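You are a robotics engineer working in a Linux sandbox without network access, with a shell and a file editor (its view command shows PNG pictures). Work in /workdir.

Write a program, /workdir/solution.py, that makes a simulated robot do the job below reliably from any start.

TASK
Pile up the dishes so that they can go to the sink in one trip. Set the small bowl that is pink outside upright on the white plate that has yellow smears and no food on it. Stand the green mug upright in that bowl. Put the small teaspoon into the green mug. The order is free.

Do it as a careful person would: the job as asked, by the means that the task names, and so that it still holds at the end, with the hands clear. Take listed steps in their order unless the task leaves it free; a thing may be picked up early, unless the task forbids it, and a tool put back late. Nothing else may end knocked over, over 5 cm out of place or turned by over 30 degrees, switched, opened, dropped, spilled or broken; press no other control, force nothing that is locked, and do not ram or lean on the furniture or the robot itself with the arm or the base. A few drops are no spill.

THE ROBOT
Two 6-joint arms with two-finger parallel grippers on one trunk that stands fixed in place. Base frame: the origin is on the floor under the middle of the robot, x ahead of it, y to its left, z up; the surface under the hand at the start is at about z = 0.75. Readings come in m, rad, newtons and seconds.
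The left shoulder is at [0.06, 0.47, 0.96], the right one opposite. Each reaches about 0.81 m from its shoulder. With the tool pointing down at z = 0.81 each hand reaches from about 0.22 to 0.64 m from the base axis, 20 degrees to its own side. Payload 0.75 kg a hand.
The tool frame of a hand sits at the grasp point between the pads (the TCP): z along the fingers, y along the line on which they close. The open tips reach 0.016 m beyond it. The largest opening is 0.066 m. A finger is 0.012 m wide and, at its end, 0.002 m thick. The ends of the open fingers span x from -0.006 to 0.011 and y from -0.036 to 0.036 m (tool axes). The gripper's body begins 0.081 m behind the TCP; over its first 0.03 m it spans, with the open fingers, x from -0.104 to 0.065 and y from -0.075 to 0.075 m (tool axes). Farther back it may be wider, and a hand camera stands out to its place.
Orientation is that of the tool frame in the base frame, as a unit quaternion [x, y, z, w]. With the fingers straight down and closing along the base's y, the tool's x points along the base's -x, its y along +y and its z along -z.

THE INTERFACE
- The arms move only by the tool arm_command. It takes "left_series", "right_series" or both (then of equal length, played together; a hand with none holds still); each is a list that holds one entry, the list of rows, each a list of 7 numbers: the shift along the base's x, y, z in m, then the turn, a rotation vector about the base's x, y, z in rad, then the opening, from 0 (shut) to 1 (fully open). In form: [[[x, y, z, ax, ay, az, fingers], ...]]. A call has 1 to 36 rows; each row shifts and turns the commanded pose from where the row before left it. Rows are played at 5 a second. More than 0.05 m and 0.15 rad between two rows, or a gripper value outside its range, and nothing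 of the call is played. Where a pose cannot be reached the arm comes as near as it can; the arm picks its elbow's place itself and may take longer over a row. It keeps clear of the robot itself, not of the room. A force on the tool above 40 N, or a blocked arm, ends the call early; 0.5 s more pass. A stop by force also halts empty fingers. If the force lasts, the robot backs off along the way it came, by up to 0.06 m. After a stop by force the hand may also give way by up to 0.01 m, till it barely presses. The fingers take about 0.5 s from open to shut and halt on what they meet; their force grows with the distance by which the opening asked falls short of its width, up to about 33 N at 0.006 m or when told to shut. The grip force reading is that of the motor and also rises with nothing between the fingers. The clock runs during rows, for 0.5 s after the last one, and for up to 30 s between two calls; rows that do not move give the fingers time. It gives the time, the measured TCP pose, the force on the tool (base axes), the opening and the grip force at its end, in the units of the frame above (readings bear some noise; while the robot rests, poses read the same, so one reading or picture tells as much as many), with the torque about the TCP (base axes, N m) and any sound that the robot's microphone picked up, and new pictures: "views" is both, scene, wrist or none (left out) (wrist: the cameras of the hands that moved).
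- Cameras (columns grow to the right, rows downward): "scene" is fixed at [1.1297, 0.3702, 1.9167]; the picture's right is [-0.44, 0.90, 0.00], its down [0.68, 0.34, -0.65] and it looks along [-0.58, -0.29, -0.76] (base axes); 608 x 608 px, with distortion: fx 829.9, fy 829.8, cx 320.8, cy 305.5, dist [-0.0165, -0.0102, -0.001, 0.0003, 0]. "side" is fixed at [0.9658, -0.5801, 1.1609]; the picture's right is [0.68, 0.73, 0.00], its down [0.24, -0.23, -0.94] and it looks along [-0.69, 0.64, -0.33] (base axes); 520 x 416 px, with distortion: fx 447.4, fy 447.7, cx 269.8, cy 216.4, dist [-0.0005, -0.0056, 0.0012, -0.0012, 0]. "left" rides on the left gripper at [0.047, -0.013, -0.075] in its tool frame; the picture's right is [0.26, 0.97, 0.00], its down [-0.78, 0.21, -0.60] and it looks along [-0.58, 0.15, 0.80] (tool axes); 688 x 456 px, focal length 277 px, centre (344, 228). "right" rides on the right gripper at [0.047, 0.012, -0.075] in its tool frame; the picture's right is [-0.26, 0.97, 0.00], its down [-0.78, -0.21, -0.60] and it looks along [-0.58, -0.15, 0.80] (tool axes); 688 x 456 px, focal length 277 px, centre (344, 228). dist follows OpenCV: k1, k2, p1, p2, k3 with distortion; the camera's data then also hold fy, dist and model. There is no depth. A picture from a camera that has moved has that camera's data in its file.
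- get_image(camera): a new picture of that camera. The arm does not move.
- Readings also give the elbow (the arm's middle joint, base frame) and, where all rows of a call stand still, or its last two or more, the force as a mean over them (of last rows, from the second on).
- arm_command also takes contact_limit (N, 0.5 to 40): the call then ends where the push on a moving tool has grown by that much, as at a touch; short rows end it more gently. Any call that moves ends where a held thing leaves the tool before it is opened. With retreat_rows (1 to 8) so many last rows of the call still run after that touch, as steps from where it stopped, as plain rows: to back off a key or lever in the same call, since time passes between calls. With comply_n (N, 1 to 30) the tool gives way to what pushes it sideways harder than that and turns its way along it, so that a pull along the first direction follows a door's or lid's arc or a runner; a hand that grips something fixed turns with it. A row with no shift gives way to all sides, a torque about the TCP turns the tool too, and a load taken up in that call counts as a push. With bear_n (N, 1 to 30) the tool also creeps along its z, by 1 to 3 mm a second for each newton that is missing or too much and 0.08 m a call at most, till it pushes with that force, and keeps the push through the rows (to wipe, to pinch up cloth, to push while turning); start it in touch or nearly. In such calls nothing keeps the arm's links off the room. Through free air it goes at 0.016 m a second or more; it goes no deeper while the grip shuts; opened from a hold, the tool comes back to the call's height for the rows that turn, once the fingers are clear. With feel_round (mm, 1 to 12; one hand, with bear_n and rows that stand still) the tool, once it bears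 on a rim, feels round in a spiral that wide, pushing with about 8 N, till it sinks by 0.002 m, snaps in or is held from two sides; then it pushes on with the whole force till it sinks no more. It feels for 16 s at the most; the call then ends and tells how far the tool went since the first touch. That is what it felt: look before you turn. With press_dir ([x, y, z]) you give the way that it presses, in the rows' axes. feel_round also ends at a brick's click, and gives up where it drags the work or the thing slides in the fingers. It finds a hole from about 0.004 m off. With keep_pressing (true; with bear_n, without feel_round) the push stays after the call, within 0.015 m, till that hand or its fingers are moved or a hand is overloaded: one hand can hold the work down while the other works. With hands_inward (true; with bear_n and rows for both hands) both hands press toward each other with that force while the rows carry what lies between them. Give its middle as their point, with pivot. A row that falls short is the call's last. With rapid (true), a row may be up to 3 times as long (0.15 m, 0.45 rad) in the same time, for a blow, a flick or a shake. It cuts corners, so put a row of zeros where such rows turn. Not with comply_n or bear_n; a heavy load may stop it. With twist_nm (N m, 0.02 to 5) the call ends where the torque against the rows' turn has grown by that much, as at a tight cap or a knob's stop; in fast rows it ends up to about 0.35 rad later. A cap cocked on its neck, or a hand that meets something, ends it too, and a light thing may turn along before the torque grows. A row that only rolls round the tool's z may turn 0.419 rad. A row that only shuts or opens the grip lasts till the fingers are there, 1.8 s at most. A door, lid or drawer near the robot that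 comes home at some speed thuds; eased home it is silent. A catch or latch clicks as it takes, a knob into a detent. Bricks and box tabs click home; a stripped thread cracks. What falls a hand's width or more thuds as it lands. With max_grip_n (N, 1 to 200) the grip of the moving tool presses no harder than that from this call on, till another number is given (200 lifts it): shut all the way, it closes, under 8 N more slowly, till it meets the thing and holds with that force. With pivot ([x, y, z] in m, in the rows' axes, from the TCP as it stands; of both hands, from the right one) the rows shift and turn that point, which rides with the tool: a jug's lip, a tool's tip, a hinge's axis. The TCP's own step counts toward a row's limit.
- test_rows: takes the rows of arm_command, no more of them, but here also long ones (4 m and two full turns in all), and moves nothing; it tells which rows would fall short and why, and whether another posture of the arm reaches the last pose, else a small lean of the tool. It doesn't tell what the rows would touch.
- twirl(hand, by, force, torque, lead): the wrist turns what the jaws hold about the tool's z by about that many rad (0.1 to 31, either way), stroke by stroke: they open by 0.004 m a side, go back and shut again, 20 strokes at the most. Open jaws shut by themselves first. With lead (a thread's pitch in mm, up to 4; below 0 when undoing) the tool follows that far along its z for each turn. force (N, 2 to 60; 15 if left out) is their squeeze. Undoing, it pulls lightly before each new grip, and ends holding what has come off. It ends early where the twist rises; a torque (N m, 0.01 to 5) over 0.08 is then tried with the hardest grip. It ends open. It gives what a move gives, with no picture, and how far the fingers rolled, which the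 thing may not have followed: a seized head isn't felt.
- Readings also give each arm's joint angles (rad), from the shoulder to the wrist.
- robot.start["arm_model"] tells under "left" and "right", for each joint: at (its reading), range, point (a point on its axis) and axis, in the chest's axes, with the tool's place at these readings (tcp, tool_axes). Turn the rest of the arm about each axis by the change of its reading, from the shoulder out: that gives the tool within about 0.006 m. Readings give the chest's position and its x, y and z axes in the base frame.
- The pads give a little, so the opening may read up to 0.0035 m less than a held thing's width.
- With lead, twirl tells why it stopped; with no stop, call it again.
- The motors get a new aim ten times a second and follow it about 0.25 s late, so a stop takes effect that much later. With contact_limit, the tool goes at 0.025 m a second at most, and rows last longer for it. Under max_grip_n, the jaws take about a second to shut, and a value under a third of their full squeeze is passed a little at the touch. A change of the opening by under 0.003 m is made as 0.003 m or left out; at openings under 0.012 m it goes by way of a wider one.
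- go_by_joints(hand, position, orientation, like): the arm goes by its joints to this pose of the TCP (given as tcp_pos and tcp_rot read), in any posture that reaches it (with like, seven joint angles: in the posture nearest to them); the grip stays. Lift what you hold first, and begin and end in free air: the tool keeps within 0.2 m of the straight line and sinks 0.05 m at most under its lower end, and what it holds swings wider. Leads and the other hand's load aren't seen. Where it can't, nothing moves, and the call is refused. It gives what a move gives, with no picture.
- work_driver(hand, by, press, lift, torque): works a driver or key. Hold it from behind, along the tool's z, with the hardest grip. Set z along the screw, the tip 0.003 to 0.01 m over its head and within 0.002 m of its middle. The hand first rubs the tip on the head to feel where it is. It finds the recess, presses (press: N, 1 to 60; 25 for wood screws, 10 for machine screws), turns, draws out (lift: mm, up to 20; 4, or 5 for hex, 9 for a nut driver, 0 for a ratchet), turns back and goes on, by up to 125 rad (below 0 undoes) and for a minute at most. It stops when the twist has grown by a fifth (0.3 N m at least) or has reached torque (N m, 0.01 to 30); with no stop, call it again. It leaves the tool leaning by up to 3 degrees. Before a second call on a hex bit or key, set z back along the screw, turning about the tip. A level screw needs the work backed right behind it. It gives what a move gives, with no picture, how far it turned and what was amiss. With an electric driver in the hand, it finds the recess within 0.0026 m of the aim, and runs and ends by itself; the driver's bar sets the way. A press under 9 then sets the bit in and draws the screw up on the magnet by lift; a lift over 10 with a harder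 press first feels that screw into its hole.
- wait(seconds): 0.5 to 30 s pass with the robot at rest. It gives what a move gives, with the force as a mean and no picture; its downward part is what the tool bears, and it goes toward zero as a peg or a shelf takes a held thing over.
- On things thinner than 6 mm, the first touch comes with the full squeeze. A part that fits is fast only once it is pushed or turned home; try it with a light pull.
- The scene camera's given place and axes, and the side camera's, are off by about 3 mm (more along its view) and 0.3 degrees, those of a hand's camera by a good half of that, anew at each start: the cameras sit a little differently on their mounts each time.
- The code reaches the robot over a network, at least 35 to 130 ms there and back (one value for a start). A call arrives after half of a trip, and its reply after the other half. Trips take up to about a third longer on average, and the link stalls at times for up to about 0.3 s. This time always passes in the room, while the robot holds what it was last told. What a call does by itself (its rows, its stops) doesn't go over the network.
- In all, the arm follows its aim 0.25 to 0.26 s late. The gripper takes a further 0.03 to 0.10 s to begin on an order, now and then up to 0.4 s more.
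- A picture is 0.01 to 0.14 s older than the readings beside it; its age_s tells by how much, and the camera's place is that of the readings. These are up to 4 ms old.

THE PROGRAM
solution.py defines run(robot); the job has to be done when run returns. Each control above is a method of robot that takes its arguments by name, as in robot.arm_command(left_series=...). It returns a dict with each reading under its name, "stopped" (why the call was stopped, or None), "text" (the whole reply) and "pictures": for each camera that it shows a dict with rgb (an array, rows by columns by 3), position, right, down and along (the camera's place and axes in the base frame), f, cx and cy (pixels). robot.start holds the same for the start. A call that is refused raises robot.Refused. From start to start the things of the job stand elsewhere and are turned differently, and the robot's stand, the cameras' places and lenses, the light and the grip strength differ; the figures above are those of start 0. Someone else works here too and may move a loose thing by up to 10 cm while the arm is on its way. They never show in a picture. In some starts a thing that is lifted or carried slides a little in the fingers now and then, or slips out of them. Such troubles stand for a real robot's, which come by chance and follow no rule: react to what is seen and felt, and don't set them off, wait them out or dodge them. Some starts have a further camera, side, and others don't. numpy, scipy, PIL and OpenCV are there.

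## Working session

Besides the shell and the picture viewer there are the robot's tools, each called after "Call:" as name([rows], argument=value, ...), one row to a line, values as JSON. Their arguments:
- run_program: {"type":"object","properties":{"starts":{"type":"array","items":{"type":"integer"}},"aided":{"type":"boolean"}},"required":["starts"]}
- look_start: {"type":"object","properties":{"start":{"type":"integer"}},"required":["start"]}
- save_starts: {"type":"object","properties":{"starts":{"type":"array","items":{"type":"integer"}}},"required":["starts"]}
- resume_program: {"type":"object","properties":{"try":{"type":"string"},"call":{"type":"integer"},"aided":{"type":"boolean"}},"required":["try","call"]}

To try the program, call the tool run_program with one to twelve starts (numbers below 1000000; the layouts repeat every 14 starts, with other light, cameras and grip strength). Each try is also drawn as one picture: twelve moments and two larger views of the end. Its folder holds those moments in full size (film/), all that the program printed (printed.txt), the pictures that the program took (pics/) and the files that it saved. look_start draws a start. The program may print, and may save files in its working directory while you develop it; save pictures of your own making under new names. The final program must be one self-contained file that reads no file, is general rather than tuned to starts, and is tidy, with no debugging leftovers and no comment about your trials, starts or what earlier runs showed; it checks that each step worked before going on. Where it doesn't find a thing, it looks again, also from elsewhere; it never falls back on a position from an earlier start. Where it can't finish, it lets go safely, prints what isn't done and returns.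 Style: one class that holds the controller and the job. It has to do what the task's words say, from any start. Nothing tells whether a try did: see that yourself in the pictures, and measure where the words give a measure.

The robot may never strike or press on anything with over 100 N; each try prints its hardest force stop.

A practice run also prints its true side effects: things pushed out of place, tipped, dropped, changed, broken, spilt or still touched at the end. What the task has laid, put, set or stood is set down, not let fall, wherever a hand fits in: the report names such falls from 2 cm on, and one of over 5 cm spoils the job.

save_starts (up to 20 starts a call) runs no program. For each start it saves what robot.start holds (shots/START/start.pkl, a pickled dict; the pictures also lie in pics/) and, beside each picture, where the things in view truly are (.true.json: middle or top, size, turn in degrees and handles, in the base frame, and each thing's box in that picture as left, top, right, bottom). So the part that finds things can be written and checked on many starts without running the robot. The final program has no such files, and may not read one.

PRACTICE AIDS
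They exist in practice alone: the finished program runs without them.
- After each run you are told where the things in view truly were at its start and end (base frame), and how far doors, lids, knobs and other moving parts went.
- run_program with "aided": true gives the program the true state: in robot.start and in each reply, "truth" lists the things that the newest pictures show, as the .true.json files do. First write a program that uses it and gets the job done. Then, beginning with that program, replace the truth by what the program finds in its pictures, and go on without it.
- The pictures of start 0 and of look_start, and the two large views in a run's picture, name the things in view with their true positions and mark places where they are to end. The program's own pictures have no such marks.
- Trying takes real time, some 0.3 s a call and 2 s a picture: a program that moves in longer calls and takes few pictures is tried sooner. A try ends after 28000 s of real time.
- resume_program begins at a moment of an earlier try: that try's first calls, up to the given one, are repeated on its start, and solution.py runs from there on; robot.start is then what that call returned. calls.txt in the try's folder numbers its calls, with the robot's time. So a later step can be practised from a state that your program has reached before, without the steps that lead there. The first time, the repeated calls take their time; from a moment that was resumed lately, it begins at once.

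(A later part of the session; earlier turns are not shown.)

```bash
cd /workdir && sed -n 1,400p src/d_job.py
```

```text
# ------------------------------------------------------------------- the job

class DishPiler:
    """Sees the dishes, moves the arms and does the job.

    A step that does not go as expected raises RuntimeError; the hand then lets
    go safely and the job goes on from a fresh look at the table.
    """

    def __init__(self, robot):
        self.robot = robot
        self.joints, self.gap = {}, {}
        self.take_readings(robot.start)
        self.sliding = {hand: np.zeros(6) for hand in HANDS}
        self.beyond = {hand: lead(self.joints[hand], self.sliding[hand]) for hand in HANDS}
        self.opening = {hand: 1.0 for hand in HANDS}
        # Where each tool truly is beside its reading, how sure that is, and in which posture it was found.
        self.error = {hand: np.r_[-0.006 * UP, 0.0, 0.0, 0.0] for hand in HANDS}
        self.doubt = {hand: np.diag(np.square([0.008] * 3 + [0.04] * 3)) for hand in HANDS}
        self.checked_at = dict(self.joints)
        self.checks = {hand: [(self.joints[hand], self.error[hand], self.doubt[hand])] for hand in HANDS}
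        self.casts = {}
        self.things = {}
        self.backdrop, self.clutter = None, OWN_BODY
        self.handle_votes = np.zeros(72)
        self.held, self.tried = None, []
        self.spoon_put = False
        self.spoon_found, self.false_spoons = None, []
        self.vain_searches, self.reseatings = 0, 0

    # ---- motion

    def take_readings(self, reply):
        """Note the six joints that move, in the axes of `forward`, and the fingers' gap."""
        for hand, side in zip(HANDS, (-1, 1)):
            angles = np.delete(reply[hand + '_joint angles'], 2)
            self.joints[hand] = angles * (side, 1, 1, side, 1, side)
            self.gap[hand] = reply[hand + '_finger_gap']

    def tool(self, hand):
        """Where the tool truly is."""
        return nudged(forward(hand, self.joints[hand]), self.error[hand])

    def solve(self, hand, tools):
        """The joint angles at which the tool truly is at these poses."""
        return inverse(hand, nudged(tools, -self.error[hand]))

    def send(self, hand, moves, openings=None):
        """Play rows. False if they were cut short by a force."""
        rows = np.c_[moves, np.full(len(moves), self.opening[hand]) if openings is None else openings]
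        for part in np.array_split(rows, (len(rows) + 35) // 36):
            reply = self.robot.arm_command(**{hand + '_series': [part.tolist()]})
            self.take_readings(reply)
            if reply['stopped']:
                self.beyond[hand] = np.zeros(6)
                if 'force' in reply['stopped']:
                    return False
                raise RuntimeError(f'the {hand} arm was stopped: {reply["stopped"]}')
        return True

    def set_gap(self, hand, gap, sink=0.0):
        """Open or shut the fingers gently, while the tool sinks by the given depth."""
        self.opening[hand] = gap / FULL_GAP
        for depth in (sink, sink / 2, 0.0):
            moves = np.outer((0.5, 0.5, 0.0, 0.0, 0.0), np.r_[-depth * UP, 0.0, 0.0, 0.0])
            openings = np.linspace(min(self.gap[hand] / FULL_GAP, 1.0), self.opening[hand], 5)[[1, 2, 3, 4, 4]]
            if self.send(hand, moves, openings):
                return
        raise RuntimeError(f'the {hand} fingers are held up')

    def follow(self, hand, path, speed):
        """Go along a joint path, with the aim ahead of the joints by their sag and friction."""
        path = np.vstack([self.joints[hand], path])
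        heavy = self.held and self.held.name in ROUND and stretch(path[0]) > 0 and path[:, 1].min() < path[0, 1] - 0.005
        legs = stair(hand, path) if heavy else [path]
        for _ in range(6):
            path = np.concatenate([paced(hand, leg, speed) for leg in legs])
            sliding = [self.sliding[hand]]
            for step in np.diff(path, axis=0):
                sliding.append(np.clip(sliding[-1] + step / 0.002, -1, 1))
            beyond = np.vstack([self.beyond[hand], lead(path, np.array(sliding))[1:]])
            self.sliding[hand], self.beyond[hand] = sliding[-1], beyond[-1]
            aims = forward(hand, path + beyond)
            moves = np.c_[np.diff(aims[:, :3, 3], axis=0), turn_between(aims[:-1], aims[1:])]
            pieces = np.maximum(np.linalg.norm(moves[:, :3], axis=1) / 0.048,
                                np.linalg.norm(moves[:, 3:], axis=1) / 0.145).astype(int) + 1
            if self.send(hand, np.repeat(moves / pieces[:, None], pieces, axis=0)):
                return
            # Only in a stretched arm can such a force be mere friction.
            if self.joints[hand][2] > STRETCHED_ELBOW:
                break
            reached = np.linalg.norm(path[:-1] - self.joints[hand], axis=1).argmin()
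            legs = stair(hand, np.vstack([self.joints[hand], path[reached + 1:]]))
        raise RuntimeError(f'the {hand} arm is held up')

    def settle(self, hand, goal, tolerance=0.003):
        """Make up for what the soft joints have fallen short of a goal."""
        tolerance += 0.003 * stretch(self.joints[hand])
        for _ in range(3):
            tool = self.tool(hand)
            if max(np.linalg.norm((goal - tool)[:3, 3]), 0.12 * angle_between(tool, goal)) < tolerance:
                return
            errors = self.solve(hand, goal) - self.joints[hand]
            self.follow(hand, self.joints[hand] + errors * (np.abs(errors) > 0.002), 0.015)

    def smooth(self, path):
        """Whether a joint path keeps within the arm's limits and has no jump."""
        return strain(path).max() < MOST_STRAIN and np.abs(np.diff(path, axis=0)).max() < 0.6

    def glide(self, hand, goal, speed=0.015, tolerance=0.003):
        """Move the tool along a straight line."""
        path = self.solve(hand, straight(self.tool(hand), goal))
        if not self.smooth(path):
            raise RuntimeError(f'the {hand} arm cannot go straight there')
        self.follow(hand, path, speed)
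        self.settle(hand, goal, tolerance)

    def travel(self, hand, goal):
        """Swing to a posture, raised by the shoulder over all that stands on the table."""
        path = np.linspace(self.joints[hand], goal, 40)
        points = np.r_[BODY, FINGERS]
        obstacles = np.r_[self.obstacles()[1:], TABLE_TOP]
        if self.held:
            points = np.r_[points, placed(self.held.pose, underside(self.held.name))]
        else:
            obstacles[-1, 3] += 0.1
        tools = forward(hand, path)
        far = (np.linalg.norm(tools[:, :3, 3] - tools[[0, -1], None, :3, 3], axis=-1).max(1) > 0.05).any()
        lifted = path.copy()
        for _ in range(4 * far):
            tools = nudged(forward(hand, lifted), self.error[hand])
            rises = ramped(rise_over(placed(tools, points), obstacles, 0.04), tools[:, :3, 3])
            lifted[:, 1] -= rises / np.maximum(np.linalg.norm((tools[:, :3, 3] - SHOULDER[hand])[:, :2], axis=1), 0.3)
        self.follow(hand, np.vstack([lifted, goal]), 0.02 if self.held else 0.04)

    def swing(self, hand, goal):
        """Travel to a tool pose, going by the check of the hand that was made in the most similar posture."""
        joints = self.solve(hand, goal)
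        checks = self.checks[hand][1:] or self.checks[hand]
        nearest = min(checks, key=lambda check: np.linalg.norm((check[0] - joints) * (1, 1, 1, 1, 1, 0.2)))
        self.checked_at[hand], self.error[hand], self.doubt[hand] = nearest
        joints = self.solve(hand, goal)
        if strain(joints) > MOST_STRAIN:
            raise RuntimeError(f'the {hand} arm does not reach that far')
        self.travel(hand, joints)

    def park(self, hand):
        if np.abs(self.joints[hand] - PARKED).max() > 0.1:
            self.travel(hand, PARKED)

    def land(self, hand, expected, beyond):
        """Lower the tool in short steps till it is borne, or is `beyond` the height at which it should be.
        The push that builds up is taken off again. Gives how far above that height the tool ends."""
        heights = [self.tool(hand)[2, 3]]
        while heights[-1] > expected - beyond:
            self.follow(hand, self.solve(hand, shifted(self.tool(hand), -0.004 * UP)), 0.01)
            heights.append(self.tool(hand)[2, 3])
            steps = 2 if heights[-1] < expected + 0.007 else 4
            if len(heights) > steps and (sunk := heights[-1 - steps] - heights[-1]) < 0.0015 * steps:
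                self.send(hand, np.r_[(0.004 * steps - sunk) * UP, 0.0, 0.0, 0.0][None])
                break
        return heights[-1] - expected

    # ---- seeing

    def snap(self, camera):
        picture = self.robot.get_image(camera=camera)['pictures'][camera]
        view = make_view(picture, self.casts.get(camera), camera in HANDS)
        self.casts[camera] = view.cast
        if camera in HANDS:
            view.mount = np.linalg.inv(forward(camera, self.joints[camera])) @ view.camera
            view.camera = self.tool(camera) @ view.mount
        return view

    def standing(self):
        """The round things that are not in the hand, uppermost first."""
        return {name: self.things[name] for name in ('mug', 'bowl', 'plate')
                if name in self.things and not (self.held and self.held.name == name)}

    def stacked(self, name):
        """Whether a thing is too near the middle of its support to be beside it."""
        support = self.standing().get(SUPPORT.get(name))
        return support is not None and name in self.things and apart(self.things[name], support) < 0.085

    def uncovered(self, view, name):
        """A view without what stands or is held in front of a round thing."""
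        order = ['mug', 'bowl', 'plate']
        if name == 'mug' and self.stacked(name):
            view = within_bowl(view, self.things['bowl'])
        if self.held and self.held.name in order:
            order.insert(0, order.pop(order.index(self.held.name)))
        return behind(view, {other: self.things[other] for other in order[:order.index(name)] if other in self.things})

    def freedom(self, name, spread):
        """Spreads of a standing thing's pose; a mug in the bowl may lean."""
        if name == 'mug' and self.stacked(name):
            return np.array([0.002, 0.002, 0.001, 0.04, 0.04, 1e-5])
        return np.array([spread, spread, 1e-5, 1e-5, 1e-5, 1e-5])

    def relocate(self, view, name, area, least):
        """Search an area for a round thing and note its place; False if it does not show there."""
        view = self.uncovered(view, name)
        found = [frame for frame, score in find_round(view, name, area) if score > least]
        if name == 'plate' and not self.stacked('bowl'):
            marks = [plate_marks(view, frame) for frame in found]
            found = [frame for frame, (yellow, food) in zip(found, marks) if yellow > 0.02 and food < 0.1]
        if not found:
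            return False
        known = self.things.get(name, found[0])
        self.things[name] = found[0] @ pose(rotation=about('z', yaw_of(known) - yaw_of(found[0])))
        if name == 'mug' and apart(known, found[0]) > (0.08 if self.stacked(name) else 0.01):
            self.handle_votes[:] = 0.0
        return True

    def seated_mug(self, *views):
        """How the mug leans in the bowl, where it can only rock about its middle,
        and whether the views clearly favour that over the pose noted so far."""
        noted = self.things['mug']
        seat = pose(self.things['bowl'][:3, 3] + ROUND['bowl'].floor * UP, about('z', yaw_of(noted))) @ MUG_SEAT
        middle = pose(ROUND['mug'].height / 2 * UP)
        views = [self.uncovered(view, 'mug') for view in views]

        def score(frames, slack):
            return sum(2 * evidence(view, 'mug', frames, slack) if view.on_hand
                       else evidence(view, 'mug', frames, slack // 2) for view in views)

        spreads = (0.002, 0.002, 0.001, 0.2, 0.2, 1e-5)
        found = best_pose(score, lambda x: nudged(seat @ middle, x) @ np.linalg.inv(middle), spreads)
        return found, score(found, 4) > max(score(noted, 4) + 0.1, 0.45)

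    def rest_on_support(self, view, name):
        """Slide a thing along the line of sight to the height of what it stands on, and fit it there."""
        if name == 'mug' and self.stacked(name):
            self.things[name] = self.seated_mug(view)[0]
        else:
            frame = self.things[name]
            height = TABLE + ROUND['plate'].floor * self.stacked(name)
            sight = view.camera[:3, 3] - frame[:3, 3]
            self.things[name] = shifted(frame, sight * (height - frame[2, 3]) / sight[2])
        self.things[name] = refined(self.uncovered(view, name), name, self.things[name], self.freedom(name, 0.01))[0]

    def note_handle(self, view):
        """Turn the mug's frame toward where the views so far show its handle."""
        votes = self.handle_votes + handle_evidence(view, self.things['mug'])
        best = sum(np.roll(votes, step) for step in (-1, 0, 0, 1)).argmax()
        self.handle_votes = np.roll(votes, -best)
        self.things['mug'] = self.things['mug'] @ pose(rotation=about('z', circle(72)[best]))

    def note_spoon(self, view, area, least=0.5):
        """Note the most spoon-like thing in an area that has not turned out to be something else."""
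        for frame, score in find_spoons(behind(view, self.standing(), 4), area):
            fresh = all(np.abs(frame - false).max() > 0.15 or apart(frame, false) > 0.01 for false in self.false_spoons)
            if score > least and fresh:
                self.things['spoon'] = self.spoon_found = frame
                return True
        return False

    def survey(self):
        """Find everything on the table with both arms out of the way."""
        for hand in HANDS:
            self.park(hand)
        view = self.snap('scene')
        for name in ('mug', 'bowl', 'plate'):
            known = self.things.get(name)
            if known is not None and self.relocate(view, name, around(known, 0.04), 0.15):
                continue
            if not self.relocate(view, name, WORK_AREA, 0.2):
                self.things.pop(name, None)
        for name in reversed(self.standing()):
            self.rest_on_support(view, name)
        if 'mug' in self.things:
            self.note_handle(view)

        clutter, free = find_clutter(behind(view, self.standing(), 4))
        self.backdrop, self.clutter = view, np.r_[OWN_BODY, clutter]
        known = self.things.pop('spoon', None)
        if not self.note_spoon(free, SPOON_AREA) and known is not None and not self.spoon_put:
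            self.note_spoon(free, around(known, 0.07), 0.2)

    def track_moved(self, scene):
        """Find anew the standing things that the scene picture does not show in their places."""
        for name, frame in self.standing().items():
            if name == 'mug' and self.stacked(name) or shows(self.uncovered(scene, name), name, frame):
                continue
            if self.relocate(scene, name, around(frame, 0.13), 0.3):
                self.rest_on_support(scene, name)

    def slide_in_hand(self, wrist):
        """How the held dish has shifted in the fingers, as the hand's camera shows it, and the prior for that."""
        held = self.held
        upward = forward(held.hand, self.joints[held.hand])[2, :3]
        sinking = np.r_[-upward * (1, 0, 1) * SLIDE[held.name], 0.0, 0.0, 0.0]
        prior = np.diag(np.square([0.003, 0.002, 0.003, 0.08, 0.08, 0.05])) + np.outer(sinking, sinking)

        def score(slides, slack):
            return evidence(wrist, held.name, nudged(np.eye(4), slides) @ held.pose, slack, wrist.mount)

        return searched(score, np.zeros(6), prior), prior

    def grown_doubt(self, hand):
        """The covariance of the hand's error, which grows with the way gone since the last check."""
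        moved = np.abs(self.joints[hand] - self.checked_at[hand]).max()
        shift, twist = min(0.001 + 0.006 * moved, 0.006), min(0.01 + 0.03 * moved, 0.035)
        return self.doubt[hand] + np.diag(np.square([shift] * 3 + [twist] * 3))

    def sightings(self, views, names):
        """Which of these round things show at their noted poses in which of the views."""
        candidates = [(name, self.uncovered(view, name)) for view in views for name in names]
        return [(name, view) for name, view in candidates if shows(view, name, self.things[name], slack=4)]

    def look(self, hand):
        """Fit the hand's true pose, what it holds and what stands around to the scene picture
        and the hand's own. Gives both views and the names of the round things that they bear out."""
        scene, wrist = self.snap('scene'), self.snap(hand)
        read, error, doubt = forward(hand, self.joints[hand]), self.error[hand], self.grown_doubt(hand)
        held = self.held if self.held and self.held.name in ROUND else None

        # First roughly, one unknown after the other.
        background = wrist
        if held:
            slide, in_hand = self.slide_in_hand(wrist)
            self.things[held.name] = nudged(read, error) @ nudged(np.eye(4), slide) @ held.pose
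            background = behind(wrist, {held.name: self.things[held.name]}, 4)
        self.track_moved(scene)
        standing = self.standing()

        def agreement(errors, slack):
            cameras = nudged(read, errors) @ wrist.mount
            return sum(evidence(background, name, np.broadcast_to(frame, cameras.shape), slack, cameras)
                       for name, frame in standing.items())

        rough = searched(agreement, error, doubt)
        wrist.camera = nudged(read, rough) @ wrist.mount
        if 'mug' in standing and self.stacked('mug'):
            frame, favoured = self.seated_mug(scene, background)
            if favoured:
                standing['mug'] = self.things['mug'] = frame
        if held:
            self.things[held.name] = nudged(read, rough) @ nudged(np.eye(4), slide) @ held.pose
        names = list(standing) + ([held.name] if held else [])
        seen = self.sightings((scene, wrist), names)

        # Then all together: six unknowns each for the hand, the standing things and the slide.
        def state(x):
            tool = nudged(read, error + x[:6])
            frames = {name: nudged(frame, change)
                      for (name, frame), change in zip(standing.items(), x[6:].reshape(-1, 6))}
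            if held:
                frames[held.name] = tool @ nudged(np.eye(4), x[-6:]) @ held.pose
            return frames, tool @ wrist.mount

        def drawn(x):
            frames, camera = state(x)
            return [(view, name, frames[name], camera if view.on_hand else view.camera) for name, view in seen]

        if seen:
            priors = [doubt] + [np.diag(self.freedom(name, 0.003) ** 2) for name in standing]
            information = np.linalg.inv(block_diag(*priors, *([in_hand] if held else [])))
            x = np.r_[rough - error, np.zeros(6 * len(standing)), slide if held else []]
            x, covariance = fit_outlines(drawn, x, information, (5, 4, 3, 2, 2))
            self.things.update(state(x)[0])
            check = self.joints[hand], error + x[:6], covariance[:6, :6]
            self.checked_at[hand], self.error[hand], self.doubt[hand] = check
            if any(view.on_hand and name in standing for name, view in seen):
                self.checks[hand].append(check)
            if held:
                held.pose = nudged(np.eye(4), x[-6:]) @ held.pose

        wrist.camera = self.tool(hand) @ wrist.mount
        seen = self.sightings((scene, wrist), names)
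        for name, view in seen:
            if name == 'mug' and name in standing:
                self.note_handle(view)
        return SimpleNamespace(scene=scene, wrist=wrist, names={name for name, _ in seen})

    # ---- planning

    def obstacles(self, *leave_out):
        """All that stands around as cylinders, without what is held or named."""
        leave_out += (self.held.name,) if self.held else ()
        return np.concatenate([self.clutter] + [cylinders(name, frame) for name, frame in self.things.items()
                                                if name not in leave_out])

    def turn_costs(self, name, frames):
        """What speaks against the way a thing is turned in its support. The spoon should lean away from
        the mug's handle, so as not to rock the mug, and across the scene picture, so that a swing shows."""
        costs = SIDE_ON_WEIGHT[name] * np.clip(1 - side_on(self.backdrop, frames) / 0.8, 0, 1) ** 2
        if name == 'spoon':
            costs += np.interp(unit(frames[:, :3, 0] * (1, 1, 0)) @ self.things['mug'][:3, 0], (0.15, 0.75), (1.5, 0.0))
        return costs * (frames[:, 2, 3] > TABLE + 0.018)

    def hold_costs(self, hand, name, frames, holds, most=1.0):
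        """What it costs to hold a thing at each of these poses in each of these ways; inf where it can't be."""
        tools = frames[:, None] @ holds
        hanging = hangs(frames)[:, None]
        rise = 0.055 + 0.1 * hanging + 0.035 * (name == 'mug') * (frames[:, 2:3, 3] > TABLE + 0.015)
        stages = np.stack([tools, standing_off(tools), shifted(tools, rise[..., None] * UP)])
        joints = self.solve(hand, stages)
```

```bash
cd /workdir && sed -n 400,780p src/d_job.py
```

```text
        joints = self.solve(hand, stages)
        strains = strain(joints).max(0)
        usable = (strains < most) & (np.ptp(joints, axis=0).max(-1) < 1.0)
        if name == 'spoon':
            usable &= ~hanging | (placed(holds, 0.016 * UP[None])[:, 0, 0] < -0.008)
        else:
            usable &= (joints[0, ..., 2] > LIFTING_ELBOW / most) | (frames[:, 2:3, 3] < TABLE + 0.003)
        costs = np.full(usable.shape, np.inf)
        tools = tools[usable]
        fingers = self.obstacles(name, 'plate') if name == 'bowl' else self.obstacles(name)
        room = np.minimum(clearance(placed(tools, BODY), np.r_[self.obstacles(name), TABLE_TOP]),
                          clearance(placed(tools, FINGERS), fingers) + (0.025 if hanging.any() else 0.008))
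        risk = 3 * np.clip((0.04 - room) / 0.028, 0, 1) ** 2 + 1.5 * unseen(self.backdrop, placed(tools, BODY)).any(-1)
        effort = 1.5 * strains ** 2 + 5 * stretch(joints).max(0) ** 2 + self.turn_costs(name, frames)[:, None]
        costs[usable] = np.where(room > 0.012, effort[usable] + risk, np.inf)
        return costs, joints[0]

    def route(self, hand, name, hold, start, goal):
        """The joint path on which an upright thing is carried over the others to above its goal, or None."""
        swing = (yaw_of(goal @ np.linalg.inv(start)) + np.pi) % (2 * np.pi) - np.pi
        share = np.linspace(0, 1, 30)
        points = np.r_[underside(name), placed(hold, BODY)]
        for angle in (swing, swing - 2 * np.pi * np.sign(swing)):
            frames = pose(start[:3, 3] + share[:, None] * (goal[:3, 3] - start[:3, 3]),
                          about('z', angle * (share - 1) + yaw_of(goal)))
            frames = nudged(frames, np.outer(1 - share, np.r_[0.0, 0.0, 0.0, turn_between(frames[0], start)]))
            rises = rise_over(placed(frames, points), np.r_[self.obstacles(name), TABLE_TOP], 0.022)
            path = self.solve(hand, shifted(frames, ramped(rises, frames[:, :3, 3])[:, None] * UP) @ hold)
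            if self.smooth(path):
                return path
        return None

    def repeats(self, hand, tools):
        """How often this hand has already tried grasps like these."""
        return sum(np.exp(-(apart(tools, tried) / 0.04) ** 2 - (angle_between(tools, tried) / 0.5) ** 2)
                   for which, tried in self.tried if which == hand)

    def cheapest(self, way, name, goals, onward):
        """The cheapest hand, grasp and goal with which a thing can be carried; `onward` is each goal's own cost."""
        takes, holds, risks = grasps(name)
        options = []
        for hand in HANDS:
            first, start = self.hold_costs(hand, name, self.things[name][None], takes)
            first = first[0] + risks * (1.0 if way == 'direct' else 0.5) + self.repeats(hand, self.things[name] @ takes)
            usable = np.argsort(first)[:min(np.isfinite(first).sum(), 40000 // len(goals))]
            second, end = self.hold_costs(hand, name, goals, holds[usable])
            total = first[usable] + second + onward[:, None] + 0.08 * np.square(end - start[:, usable])[..., 3:].sum(-1)
            for goal, hold in zip(*np.unravel_index(np.argsort(total, axis=None)[:60], total.shape)):
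                options.append(SimpleNamespace(way=way, cost=total[goal, hold], hand=hand, goal=goals[goal],
                                               take=takes[usable[hold]], hold=holds[usable[hold]]))
        for option in sorted((option for option in options if option.cost < np.inf), key=lambda option: option.cost):
            gripped = self.things[name] @ option.take @ np.linalg.inv(option.hold)
            if hangs(option.goal) or self.route(option.hand, name, option.hold, gripped, option.goal) is not None:
                return option
        return SimpleNamespace(cost=np.inf)

    def free_spots(self, name):
        """Poses on the table amid the dishes at which a thing can be left for another grasp, and what each costs."""
        frame, obstacles = self.things[name], self.obstacles(name)
        spots = on_level(((0.32, 0.6), (-0.3, 0.26)), 0.05)
        room = clearance(spots[:, None, :3, 3] - UP, obstacles)
        spots = spots[room >= min(0.095, room.max())]
        spots = (spots[:, None] @ pose(rotation=about('z', circle(12 if name == 'spoon' else 4)))).reshape(-1, 4, 4)
        ways = np.linspace(frame[:3, 3], spots[:, :3, 3], 12, axis=1)
        over_others = np.clip(1 - clearance(ways - UP, obstacles) / 0.05, 0, 2)
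        return spots, 3.0 * apart(spots, frame) + over_others + 0.1 * marks_under(self.backdrop, name, frame, spots)

    def onward_costs(self, name, spots, goals):
        """What it would cost to bring a thing from each of these spots to its support."""
        takes, holds, risks = grasps(name)
        costs = np.full(len(spots), np.inf)
        for hand in HANDS:
            last = self.hold_costs(hand, name, goals, holds)[0].min(0) + risks
            usable = np.argsort(last)[:40]
            costs = np.minimum(costs, (self.hold_costs(hand, name, spots, takes[usable])[0] + last[usable]).min(1))
        return costs

    def plan(self, name, aside=False):
        """Which hand takes a thing how, and where it goes: directly to its support, or first to a free spot."""
        goals = resting_poses(name, self.things[SUPPORT[name]])
        options = [self.cheapest('direct', name, goals, np.full(len(goals), np.inf if aside else 0.0))]
        if options[0].cost > 4.0:
            spots, costs = self.free_spots(name)
            options.append(self.cheapest('relay', name, spots, 3.0 + costs + self.onward_costs(name, spots, goals)))
        best = min(options, key=lambda option: option.cost)
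        if best.cost == np.inf:
            self.false_spoons += [self.spoon_found] * (name == 'spoon')
            raise RuntimeError(f'no hand can bring the {name} to the {SUPPORT[name]}')
        return best

    # ---- handling

    def approach(self, name, aside):
        """Bring open fingers just above a thing, following the thing if it has been moved."""
        for _ in range(4):
            plan, planned = self.plan(name, aside), self.things[name]
            hand = plan.hand
            self.park(HANDS[hand == 'left'])
            if name == 'spoon' and plan.way == 'direct':
                # Shut fingers will hide the mug, so the hand is checked against it now.
                self.opening[hand] = 1.0
                tool = shifted(plan.goal @ plan.hold, 0.13 * UP)
                camera_up = tool @ pose(rotation=about('z', np.pi * (tool[2, 0] < 0)))
                self.swing(hand, camera_up if strain(self.solve(hand, camera_up)) < 1.2 else tool)
                self.look(hand)
            skew = angle_between(plan.hold, plan.take)
            self.opening[hand] = max(OPEN_GAP[name], 0.03 / np.cos(skew)) / FULL_GAP
            self.swing(hand, shifted(standing_off(planned @ plan.take), 0.015 * UP))
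            for _ in range(4):
                self.sight(hand, name)
                if apart(self.things[name], planned) > 0.03 or angle_between(self.things[name], planned) > 0.3:
                    break
                above, tool = raised(self.things[name] @ plan.take, HOVER[name]), self.tool(hand)
                if np.linalg.norm((above - tool)[:3, 3]) < 0.012 and angle_between(above, tool) < 0.1:
                    return plan
                self.glide(hand, above, tolerance=0.005)
        raise RuntimeError(f'the {name} does not stay in its place')

    def sight(self, hand, name, height_known=False):
        """Make sure of a thing's place, as the hand's own camera sees it."""
        if name == 'spoon':
            view = behind(self.snap(hand), self.standing(), 4)
            spreads = (0.014, 0.012, 0.002 if height_known else 0.006, 0.06, 0.05, 0.07)
            spoon = fitted_spoon(view, levelled(self.things[name]), spreads)
            if spoon is not None:
                self.things[name] = spoon
                return
            self.false_spoons.append(self.spoon_found)
        elif name in self.look(hand).names:
            return
        raise RuntimeError(f'the {name} is not where it was')

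    def reach(self, name, plan):
        """Bring the open fingers round a thing. For the spoon they feel for the table."""
        hand = plan.hand
        for _ in range(3):
            grasp = self.things[name] @ plan.take
            self.glide(hand, raised(grasp, 0.018 if name == 'spoon' else 0.04), tolerance=0.004)
            if name == 'spoon':
                self.land(hand, grasp[2, 3], 0.02)
                lowest = placed(self.tool(hand), TIPS * (1, self.gap[hand], 1))[:, 2].min()
                self.error[hand] = self.error[hand] + np.r_[(TABLE - lowest) * UP, 0.0, 0.0, 0.0]
            else:
                self.glide(hand, grasp, 0.01)
            self.sight(hand, name, height_known=True)
            tool = self.tool(hand)
            miss = (self.things[name] @ plan.take - tool)[:3, 3]
            if np.linalg.norm(miss) < 0.012 and abs(miss @ tool[:3, 1]) < 0.007:
                return
            self.glide(hand, raised(tool, HOVER[name]), tolerance=0.02)
            if np.linalg.norm(miss) > 0.04:
                break
        raise RuntimeError(f'the fingers do not get round the {name}')

    def pick(self, name, plan):
        """Shut the fingers on a thing, lift it a little and see that it has come along."""
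        hand = plan.hand
        # For the flat spoon the fingertips have to stay on the table as they shut.
        self.set_gap(hand, 0.0, (name == 'spoon') * (0.003 + abs(self.tool(hand)[2, 1]) * self.gap[hand] / 2))
        if not HOLDING_GAP < self.gap[hand] < WIDEST_HOLD[name]:
            raise RuntimeError(f'the fingers did not shut on the {name} as they should')
        # The pads centre and align the thing; within their plane it stays as it lay.
        tool = self.tool(hand)
        off = np.linalg.inv(tool) @ self.things[name] @ plan.take
        off = nudged(np.eye(4), np.r_[off[:3, 3], turn_between(np.eye(4), off)] * (1, 0, 1, 0, 1, 0))
        origin = self.things[name] @ plan.take @ np.linalg.inv(plan.hold)
        if name in ROUND and self.joints[hand][2] < LIFTING_ELBOW and not self.stacked(name):
            # A dish that is too far out to be lifted is first slid nearer.
            inward = 0.04 * unit((SHOULDER[hand] - tool[:3, 3]) * (1, 1, 0))
            self.glide(hand, shifted(tool, inward), 0.03, 0.02)
            origin = shifted(origin, inward)
        self.held = SimpleNamespace(hand=hand, name=name, pose=off @ np.linalg.inv(plan.hold),
                                    overlap=overlap(name, plan.hold), origin=origin)
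        self.glide(hand, shifted(self.tool(hand), 0.025 * UP), 0.01, 0.01)
        self.check_hold()

    def check_hold(self):
        """Look at the held thing, which may have slid in the fingers."""
        held = self.held
        if self.gap[held.hand] < HOLDING_GAP:
            raise RuntimeError(f'the {held.name} has slipped out of the fingers')
        seen = self.look(held.hand)
        tool = self.tool(held.hand)
        frame = tool @ held.pose
        if held.name == 'spoon' and hangs(frame) and clearance(placed(frame, SPOON[-1:]), self.obstacles()) > 0.005:
            if (swung := swung_spoon(seen.scene, self.backdrop, tool, frame)) is not None:
                held.pose = np.linalg.inv(tool) @ swung
        self.things[held.name] = tool @ held.pose
        return seen

    def held_badly(self):
        """Whether a dish has slid down to the fingertips."""
        held = self.held
        return held.name in ROUND and overlap(held.name, np.linalg.inv(held.pose)) < min(held.overlap - 0.008, 0.014)

    def carry(self, goals, height):
        """Bring the held thing to a height above the best of these poses, and give that pose's index."""
        hand, name, hold = self.held.hand, self.held.name, np.linalg.inv(self.held.pose)
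        costs, joints = self.hold_costs(hand, name, goals, hold[None], 1.15)
        costs = costs[:, 0] + 0.3 * np.square(joints[:, 0] - self.joints[hand])[:, 3:].sum(1)
        for best in [index for index in np.argsort(costs) if costs[index] < np.inf]:
            above = shifted(goals[best], height * UP)
            if hangs(above) or hangs(self.things[name]):
                self.swing(hand, above @ hold)
            elif (path := self.route(hand, name, hold, self.things[name], above)) is not None:
                self.follow(hand, path, 0.02)
            else:
                continue
            self.settle(hand, above @ hold)
            return best
        raise RuntimeError(f'the {name} cannot be carried to its place')

    def deliver(self, spot=None):
        """Carry the held thing to its support, or else to a spot on the table, and set it down."""
        hand, name = self.held.hand, self.held.name
        support = SUPPORT[name] if spot is None else None

        def goals():
            return resting_poses(name, self.things[support]) if support else spot[None]

        hover = ROUND[support].height - ROUND[support].floor + 0.025 if support else 0.025
        best = self.carry(goals(), hover + 0.04 * (support == 'mug'))
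        for _ in range(4):
            seen = self.check_hold()
            if support and support not in seen.names:
                raise RuntimeError(f'the {support} is not where it was')
            goal = goals()[best]
            if apart(self.things[name], goal) > 0.02 or angle_between(self.things[name], goal) > 0.25:
                best = self.carry(goals(), hover)
            elif apart(self.things[name], goal) > 0.006 or self.things[name][2, 3] > goal[2, 3] + hover + 0.02:
                self.glide(hand, shifted(goal, hover * UP) @ np.linalg.inv(self.held.pose))
            else:
                break
        else:
            raise RuntimeError(f'the {name} does not come to rest above its place')
        self.glide(hand, shifted(goal, 0.022 * UP) @ np.linalg.inv(self.held.pose), 0.012)
        self.check_hold()
        if apart(goals()[best], goal) > 0.015:
            raise RuntimeError(f'the {support} has moved')
        goal = goals()[best] @ np.linalg.inv(self.held.pose)
        self.glide(hand, shifted(goal, 0.01 * UP), 0.008)
        # A push through the spoon would rock the mug, so the spoon is let go just short of the floor.
        if self.land(hand, goal[2, 3] + 0.007 * (support == 'mug'), 0.0) > 0.015:
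            raise RuntimeError(f'the {name} does not go down into its place')
        self.let_go(hand)
        self.spoon_put |= support == 'mug'

    def let_go(self, hand):
        """Open the fingers just enough and draw them up and away."""
        if self.held:
            self.things[self.held.name] = self.tool(hand) @ self.held.pose
        self.held = None
        self.set_gap(hand, min(max(self.gap[hand] + 0.023, 0.03), FULL_GAP))
        self.glide(hand, raised(self.tool(hand), 0.05), 0.012, 0.02)

    def put_back(self, hand):
        """Set the held thing down where it was taken."""
        self.glide(hand, shifted(self.tool(hand), 0.03 * UP), tolerance=0.02)
        self.check_hold()
        self.deliver(self.held.origin)

    def put_down(self, hand):
        """Set the held thing down on whatever is below it."""
        tool = self.tool(hand)
        self.land(hand, tool[2, 3] + TABLE - placed(tool @ self.held.pose, underside(self.held.name))[:, 2].min(), 0.0)
        self.let_go(hand)

    def back_off(self):
        """After a trouble: put what is still held back, or else straight down, and draw the hand away."""
        for hand in HANDS:
            if np.abs(self.joints[hand] - PARKED).max() < 0.1:
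                continue
            for remedy in (self.put_back, self.put_back, self.put_down, self.put_down, self.let_go):
                with suppress(RuntimeError, self.robot.Refused):
                    self.send(hand, np.zeros((2, 6)))
                    (remedy if self.held and self.gap[hand] > HOLDING_GAP else self.let_go)(hand)
                    break

    # ---- the steps

    def vantage(self, target, distance):
        """Look down on a point with the camera of whichever hand gets there best."""
        yaw, tilt, short = grid(circle(24), np.radians([10, 20, 30, 40, 50]), (0.0, 0.18, 0.36)).T
        cameras = target + distance * (UP + short[:, None] * heading(yaw))
        tools = pose(cameras, about('z', yaw) @ about('y', np.pi + tilt)) @ pose(-CAMERA)
        room = clearance(placed(tools, np.r_[BODY, FINGERS]), self.obstacles())
        joints = {hand: self.solve(hand, tools) for hand in HANDS}
        costs = {hand: strain(angles) + 0.3 * stretch(angles) + (tilt - 0.45 - short) ** 2 + short + 9 * (room < 0.04)
                 for hand, angles in joints.items()}
        hand = min(HANDS, key=lambda hand: costs[hand].min())
        if costs[hand].min() > 1.3:
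            return None
        self.park(HANDS[hand == 'left'])
        self.opening[hand] = 1.0
        self.swing(hand, tools[costs[hand].argmin()])
        return self.look(hand)

    def search(self, name):
        """Look for a thing from above, with the hands' cameras."""
        for target in on_level(((0.33, 0.6), (-0.3, 0.31)), 0.2):
            seen, area = self.vantage(target[:3, 3], 0.32), around(target, 0.22)
            if seen and name == 'spoon' and self.note_spoon(seen.wrist, area):
                return
            if seen and name in ROUND and self.relocate(seen.wrist, name, area, 0.3):
                self.rest_on_support(seen.wrist, name)
                return
        self.false_spoons = []
        self.vain_searches += 1
        raise RuntimeError(f'the {name} was not found')

    def sits(self, name):
        """Whether the bowl or the mug stands upright amid its support."""
        return (self.stacked(name) and apart(self.things[name], self.things[SUPPORT[name]]) < 0.022
                and tilt_of(self.things[name]) < 8 + 2 * self.reseatings)

    def peer_into_mug(self):
        """Whether the spoon shows in the mug from any of a few places above it."""
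        for distance, aside in ((0.16, 0.0), (0.15, 0.025), (0.15, -0.025)):
            seen = self.vantage(self.things['mug'][:3, 3] + (0.0, aside, ROUND['mug'].height), distance)
            if seen and (spoon := spoon_in_mug(seen.wrist, self.things['mug'])) is not None:
                self.things['spoon'] = spoon
                return True
        return False

    def undone(self):
        """The things that are not in their places yet, in the order in which they are to be moved."""
        self.survey()
        for name in ('plate', 'bowl', 'mug'):
            if name not in self.things:
                self.search(name)
        left = [name for name in ('bowl', 'mug') if not self.sits(name)]
        if 'bowl' not in left and self.stacked('mug') and (self.spoon_put or 'spoon' not in self.things):
            self.spoon_put = self.peer_into_mug()
        return left + ['spoon'] * bool(left or not self.spoon_put)

    def move(self, name):
        """Bring a thing to its place, or a step nearer to it."""
        aside = name == 'bowl' and self.stacked('mug')
        if aside:
            name = 'mug'
        if name not in self.things:
            self.search(name)
        if name == 'mug' and self.handle_votes[0] < 0.1:
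            self.vantage(self.things[name][:3, 3] + ROUND[name].height * UP, 0.2)
        reseating = name == 'mug' and self.stacked(name)
        self.reseatings += reseating
        plan = self.approach(name, aside)
        if reseating and self.spoon_put:
            self.things.pop('spoon', None)
        self.tried.append((plan.hand, self.things[name] @ plan.take))
        self.reach(name, plan)
        self.pick(name, plan)
        if self.held_badly() and self.held.origin[2, 3] < TABLE + 0.01:
            self.deliver(self.held.origin)
        else:
            self.deliver(plan.goal if plan.way == 'relay' else None)

    def run(self):
        """Look, move the first thing that is not in its place, and so on till the pile is seen to be whole."""
        left = list(SUPPORT)
        for moves_left in range(MOST_MOVES, -1, -1):
            try:
                left = self.undone()
                if not left or not moves_left:
                    break
                self.move(left[0])
            except (RuntimeError, self.robot.Refused) as trouble:
                print('Trouble:', trouble)
                self.back_off()
                if self.vain_searches == 2:
                    break
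        for hand in HANDS:
            with suppress(RuntimeError, self.robot.Refused):
                self.park(hand)
        for name in left:
            where = 'on' if name == 'bowl' else 'in'
            print(f'Not done: the {name} was not seen in its place {where} the {SUPPORT[name]}.')


def run(robot):
    DishPiler(robot).run()
```

```bash
cd /workdir && cat chk.sh && ls && ls runs 2>/dev/null | tail -30; cat build.sh; cat edit.py; cat src/z_dev.py
```

```text
#!/bin/sh
# troubles, stops and shortfalls of a run
cd /workdir
grep -H -E "Trouble|STOPPED|Not done|Traceback" runs/$1_*/printed.txt | sed 's/runs.//; s/.printed.txt//' | cut -c1-150
python - $1 <<'P'
import pickle,glob,re,sys
for f in sorted(glob.glob(f'runs/{sys.argv[1]}_*/log.pkl')):
    log,snaps=pickle.load(open(f,'rb'))
    hits=[(n,k[:5],re.sub(r'row \d+:? ?','',v)[:70]) for n,name,kw,rep in log for k,v in rep.items() if 'out of reach' in k]
    if hits: print(f[5:-8],len(hits),hits[:2])
P
bak
build.sh
chk.sh
dev_b1.py
dev_c1.py
dev_e1.py
dev_eq.py
dev_f1.py
dev_f2.py
dev_f3.py
dev_f4.py
dev_g1.py
dev_g2.py
dev_g3.py
dev_g4.py
dev_g5.py
dev_g6.py
dev_g7.py
dev_h1.py
dev_h2.py
dev_h3.py
dev_h4.py
dev_h5.py
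dev_h6.py
dev_k1.py
dev_k2.py
dev_k3.py
dev_k4.py
dev_k5.py
dev_k6.py
dev_k7.py
dev_k8.py
dev_kin.py
dev_lib.py
dev_log.py
dev_m1.py
dev_m10.py
dev_m2.py
dev_m3.py
dev_m4.py
dev_m5.py
dev_m6.py
dev_m7.py
dev_m8.py
dev_m9.py
dev_n1.py
dev_n2.py
dev_n3.py
dev_p1.py
dev_p2.py
dev_p3.py
dev_p4.py
dev_p5.py
dev_p6.py
dev_p7.py
dev_plan.py
dev_plan2.py
dev_plan3.py
dev_plan4.py
dev_plan5.py
dev_q1.py
dev_r1.py
dev_r2.py
dev_s1.py
dev_s2.py
dev_s3.py
dev_s4.py
dev_s5.py
dev_s6.py
dev_s7.py
dev_s8.py
dev_s9.py
dev_show.py
dev_t1.py
dev_t2.py
dev_truth.py
dev_u1.py
dev_u2.py
dev_u3.py
dev_v1.py
dev_v2.py
dev_v3.py
dev_v4.py
dev_v5.py
dev_v6.py
dev_v7.py
dev_view.py
dev_vis.py
dev_w.py
dev_w1.py
dev_w2.py
dev_w3.py
dev_x1.py
dev_x2.py
edit.py
mkexp.py
pics
runs
shots
show.sh
slips.sh
solution.py
src
start0
viz
046_start229
046_start230
046_start231
046_start232
046_start233
047_start114
047_start118
047_start125
047_start228
047_start231
047_start95
047_start96
047_start98
048_start234
048_start235
048_start236
048_start237
048_start238
048_start239
048_start240
048_start241
048_start242
048_start243
048_start244
048_start245
049_start237
049_start241
050_start241
051_start241
052_start241
#!/bin/sh
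cd /workdir
case "$1" in
final) cat src/[a-d]_*.py > solution.py;;
exp) cat src/[a-d]_*.py src/z_dev.py src/y_exp.py > solution.py;;
*) cat src/[a-d]_*.py src/z_dev.py > solution.py;;
esac
python -c "import ast;ast.parse(open('solution.py').read())" && wc -l solution.py
def sub(f,a,b):
    f='/workdir/src/'+{'a':'a_head.py','b':'b_vision.py','c':'c_arms.py','d':'d_job.py','z':'z_dev.py'}[f]
    s=open(f).read(); assert s.count(a)==1,(a,s.count(a)); open(f,'w').write(s.replace(a,b))
def cut(f,a,b,new):
    f='/workdir/src/'+{'a':'a_head.py','b':'b_vision.py','c':'c_arms.py','d':'d_job.py','z':'z_dev.py'}[f]
    s=open(f).read(); assert s.count(a)==1,(a,s.count(a)); i=s.index(a); k=s.index(b,i) if b else len(s); open(f,'w').write(s[:i]+new+s[k:])


# ---- dev tail
import copy as _copy, pickle as _pickle, traceback as _tb, time as _time
np.set_printoptions(precision=3, suppress=True, linewidth=200)
_NM = {'curry plate': 'plate', 'small bowl': 'bowl', 'mug': 'mug', 'teaspoon': 'spoon'}


class _Spy:
    def __init__(s, robot):
        s.r = robot; s.start = robot.start; s.Refused = robot.Refused; s.n = 0; s.log = []; s.truth = {}; s.inhand = None; s.last = robot.start
        s.keep('start', {}, robot.start)

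    def keep(s, name, kw, rep):
        small = {k: v for k, v in rep.items() if k != 'pictures'}
        small['pictures'] = {c: {k: v for k, v in p.items() if k != 'rgb'} for c, p in (rep.get('pictures') or {}).items()}
        s.log.append((s.n, name, kw, small)); s.last = rep if "clock" in rep else s.last
        T = rep.get('truth')
        if isinstance(T, dict): T = T.get('things')
        for t in T or []:
            if t['name'] in _NM and not (t['name'] == 'mug' and abs(t['yaw'] - 110) < 0.2 and t['centre'][0] > 0.6): s.truth[_NM[t['name']]] = t
        if rep.get('stopped'): print(s.n, 'STOPPED', rep['stopped'][:70])
        job = getattr(s, 'job', None) if 'job' in vars(s) else None
        if job and job.held and 'clock' in rep and job.held.name in s.truth:
            h, t = job.held.hand, s.truth[job.held.name]
            job.take_readings(rep); tool = job.tool(h)
            c = (np.array(t['centre']) - tool[:3, 3]) @ tool[:3, :3] * 1000
            now = np.r_[c, job.gap[h] * 4000]
            if s.inhand is None or s.inhand[0] is not job.held: s.inhand = (job.held, now)
            if np.abs(now - s.inhand[1]).max() > 7: print(s.n, 'SLIDE', job.held.name, np.round(now - s.inhand[1])[:3], 'g%.4f T%d z%.3f' % (job.gap[h], t['tilt'], t['centre'][2]))
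            s.inhand = (job.held, now)

    def __getattr__(s, name):
        def call(**kw):
            s.n += 1
            rep = getattr(s.r, name)(**kw); s.keep(name, kw, rep); return rep
        return call


class _Dev(DishPiler):
    snaps = []

    def state(self):
        return _copy.deepcopy({k: v for k, v in vars(self).items() if k not in ('robot', 'plan', 'backdrop')})

    def show(self, tag):
        out = []
        for n, f in self.things.items():
            t = self.robot.truth.get(n)
            held = self.held and self.held.name == n
            if held or tag == 'SURVEY' or n == getattr(self, 'now', None):
                s = '%s%s (%.3f %.3f %.3f t%.0f)' % (n[0], '*' if held else '', *f[:3, 3], tilt_of(f))
                if t:
                    c = placed(f, np.array([{'plate': (0, 0, .014), 'bowl': (0, 0, .031), 'mug': (.019, 0, .0475), 'spoon': (0, 0, .007)}[n]]))[0]
                    s += '[%.0f %.0f %.0f T%d]' % (*(1000 * (c - t['centre'])), t['tilt'])
                out.append(s)
        print(self.robot.n, '%.0fs' % self.robot.last['clock'], tag, ' '.join(out))

    def look(self, hand):
        before, n = self.state(), self.robot.n
        seen = super().look(hand)
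        if self.held: self.things[self.held.name] = self.tool(hand) @ self.held.pose
        self.snaps.append(('look', hand, n, before, self.state(), dict(self.robot.truth)))
        self.show('look %s S:%s W:%s e%s r%s g%.4f' % (hand[0], ''.join(sorted(x[0] for x in seen.names)), '',
                  np.round(self.error[hand][:3] * 1000).astype(int).tolist(), np.round(np.degrees(self.error[hand][3:]), 1).tolist(), self.gap[hand]))
        return seen

    def survey(self):
        for hand in HANDS:
            self.park(hand)
        before, n = self.state(), self.robot.n
        out = super().survey()
        self.snaps.append(('survey', None, n, before, self.state(), dict(self.robot.truth)))
        self.show('SURVEY')
        return out

    def sight(self, hand, name, height_known=False):
        before, n = self.state(), self.robot.n
        try:
            super().sight(hand, name, height_known)
        finally:
            if name == 'spoon':
                self.snaps.append(('sight', hand, n, before, self.state(), dict(self.robot.truth)))
                self.show('sight z%.3f' % self.tool(hand)[2, 3])

    def undone(self):
        out = super().undone(); print('UNDONE', out); return out

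    def plan(self, name, aside=False):
        p = super().plan(name, aside); self.now = name
        print('PLAN', name, p.hand, '%.2f' % p.cost, p.way, 'elbow %.2f' % self.solve(p.hand, self.things[name] @ p.take)[2], 'tilt %.0f %.0f' % (180 - tilt_of(self.things[name] @ p.hold), 180 - tilt_of(p.goal @ p.hold)), 'along %.0f skew %.0f' % (1000 * placed(p.hold, 0.016 * UP[None])[0, 0], np.degrees(turn_between(p.hold, p.take)[2])) if name == 'spoon' else '')
        return p

    def land(self, hand, expected, beyond):
        n = self.robot.n
        out = super().land(hand, expected, beyond)
        print(self.robot.n, 'land', np.round([1000 * (e[3][hand + '_tcp_pos'][2] + self.error[hand][2] - expected) for e in self.robot.log if e[0] >= n and 'clock' in e[3]], 1))
        return out

    def settle(self, hand, goal, tolerance=0.003):
        n = self.robot.n; e0 = np.linalg.norm(goal[:3, 3] - self.tool(hand)[:3, 3])
        super().settle(hand, goal, tolerance)
        self.snaps.append(('settle', e0, self.robot.n - n, np.linalg.norm(goal[:3, 3] - self.tool(hand)[:3, 3]), tolerance))


_Job = _Dev


def run(robot):
    spy = _Spy(robot); t0 = _time.time()
    try:
        spy.job = _Job(spy); spy.job.run()
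    except Exception:
        print(_tb.format_exc()[-900:])
    print(' ' * 2600); print('TILTS', {k[0]: v['tilt'] for k, v in spy.truth.items()})
    print('END calls', spy.n, 'clock', spy.last['clock'], 'cpu %.0f' % _time.process_time())
    _pickle.dump((spy.log, _Dev.snaps), open('log.pkl', 'wb'))
```

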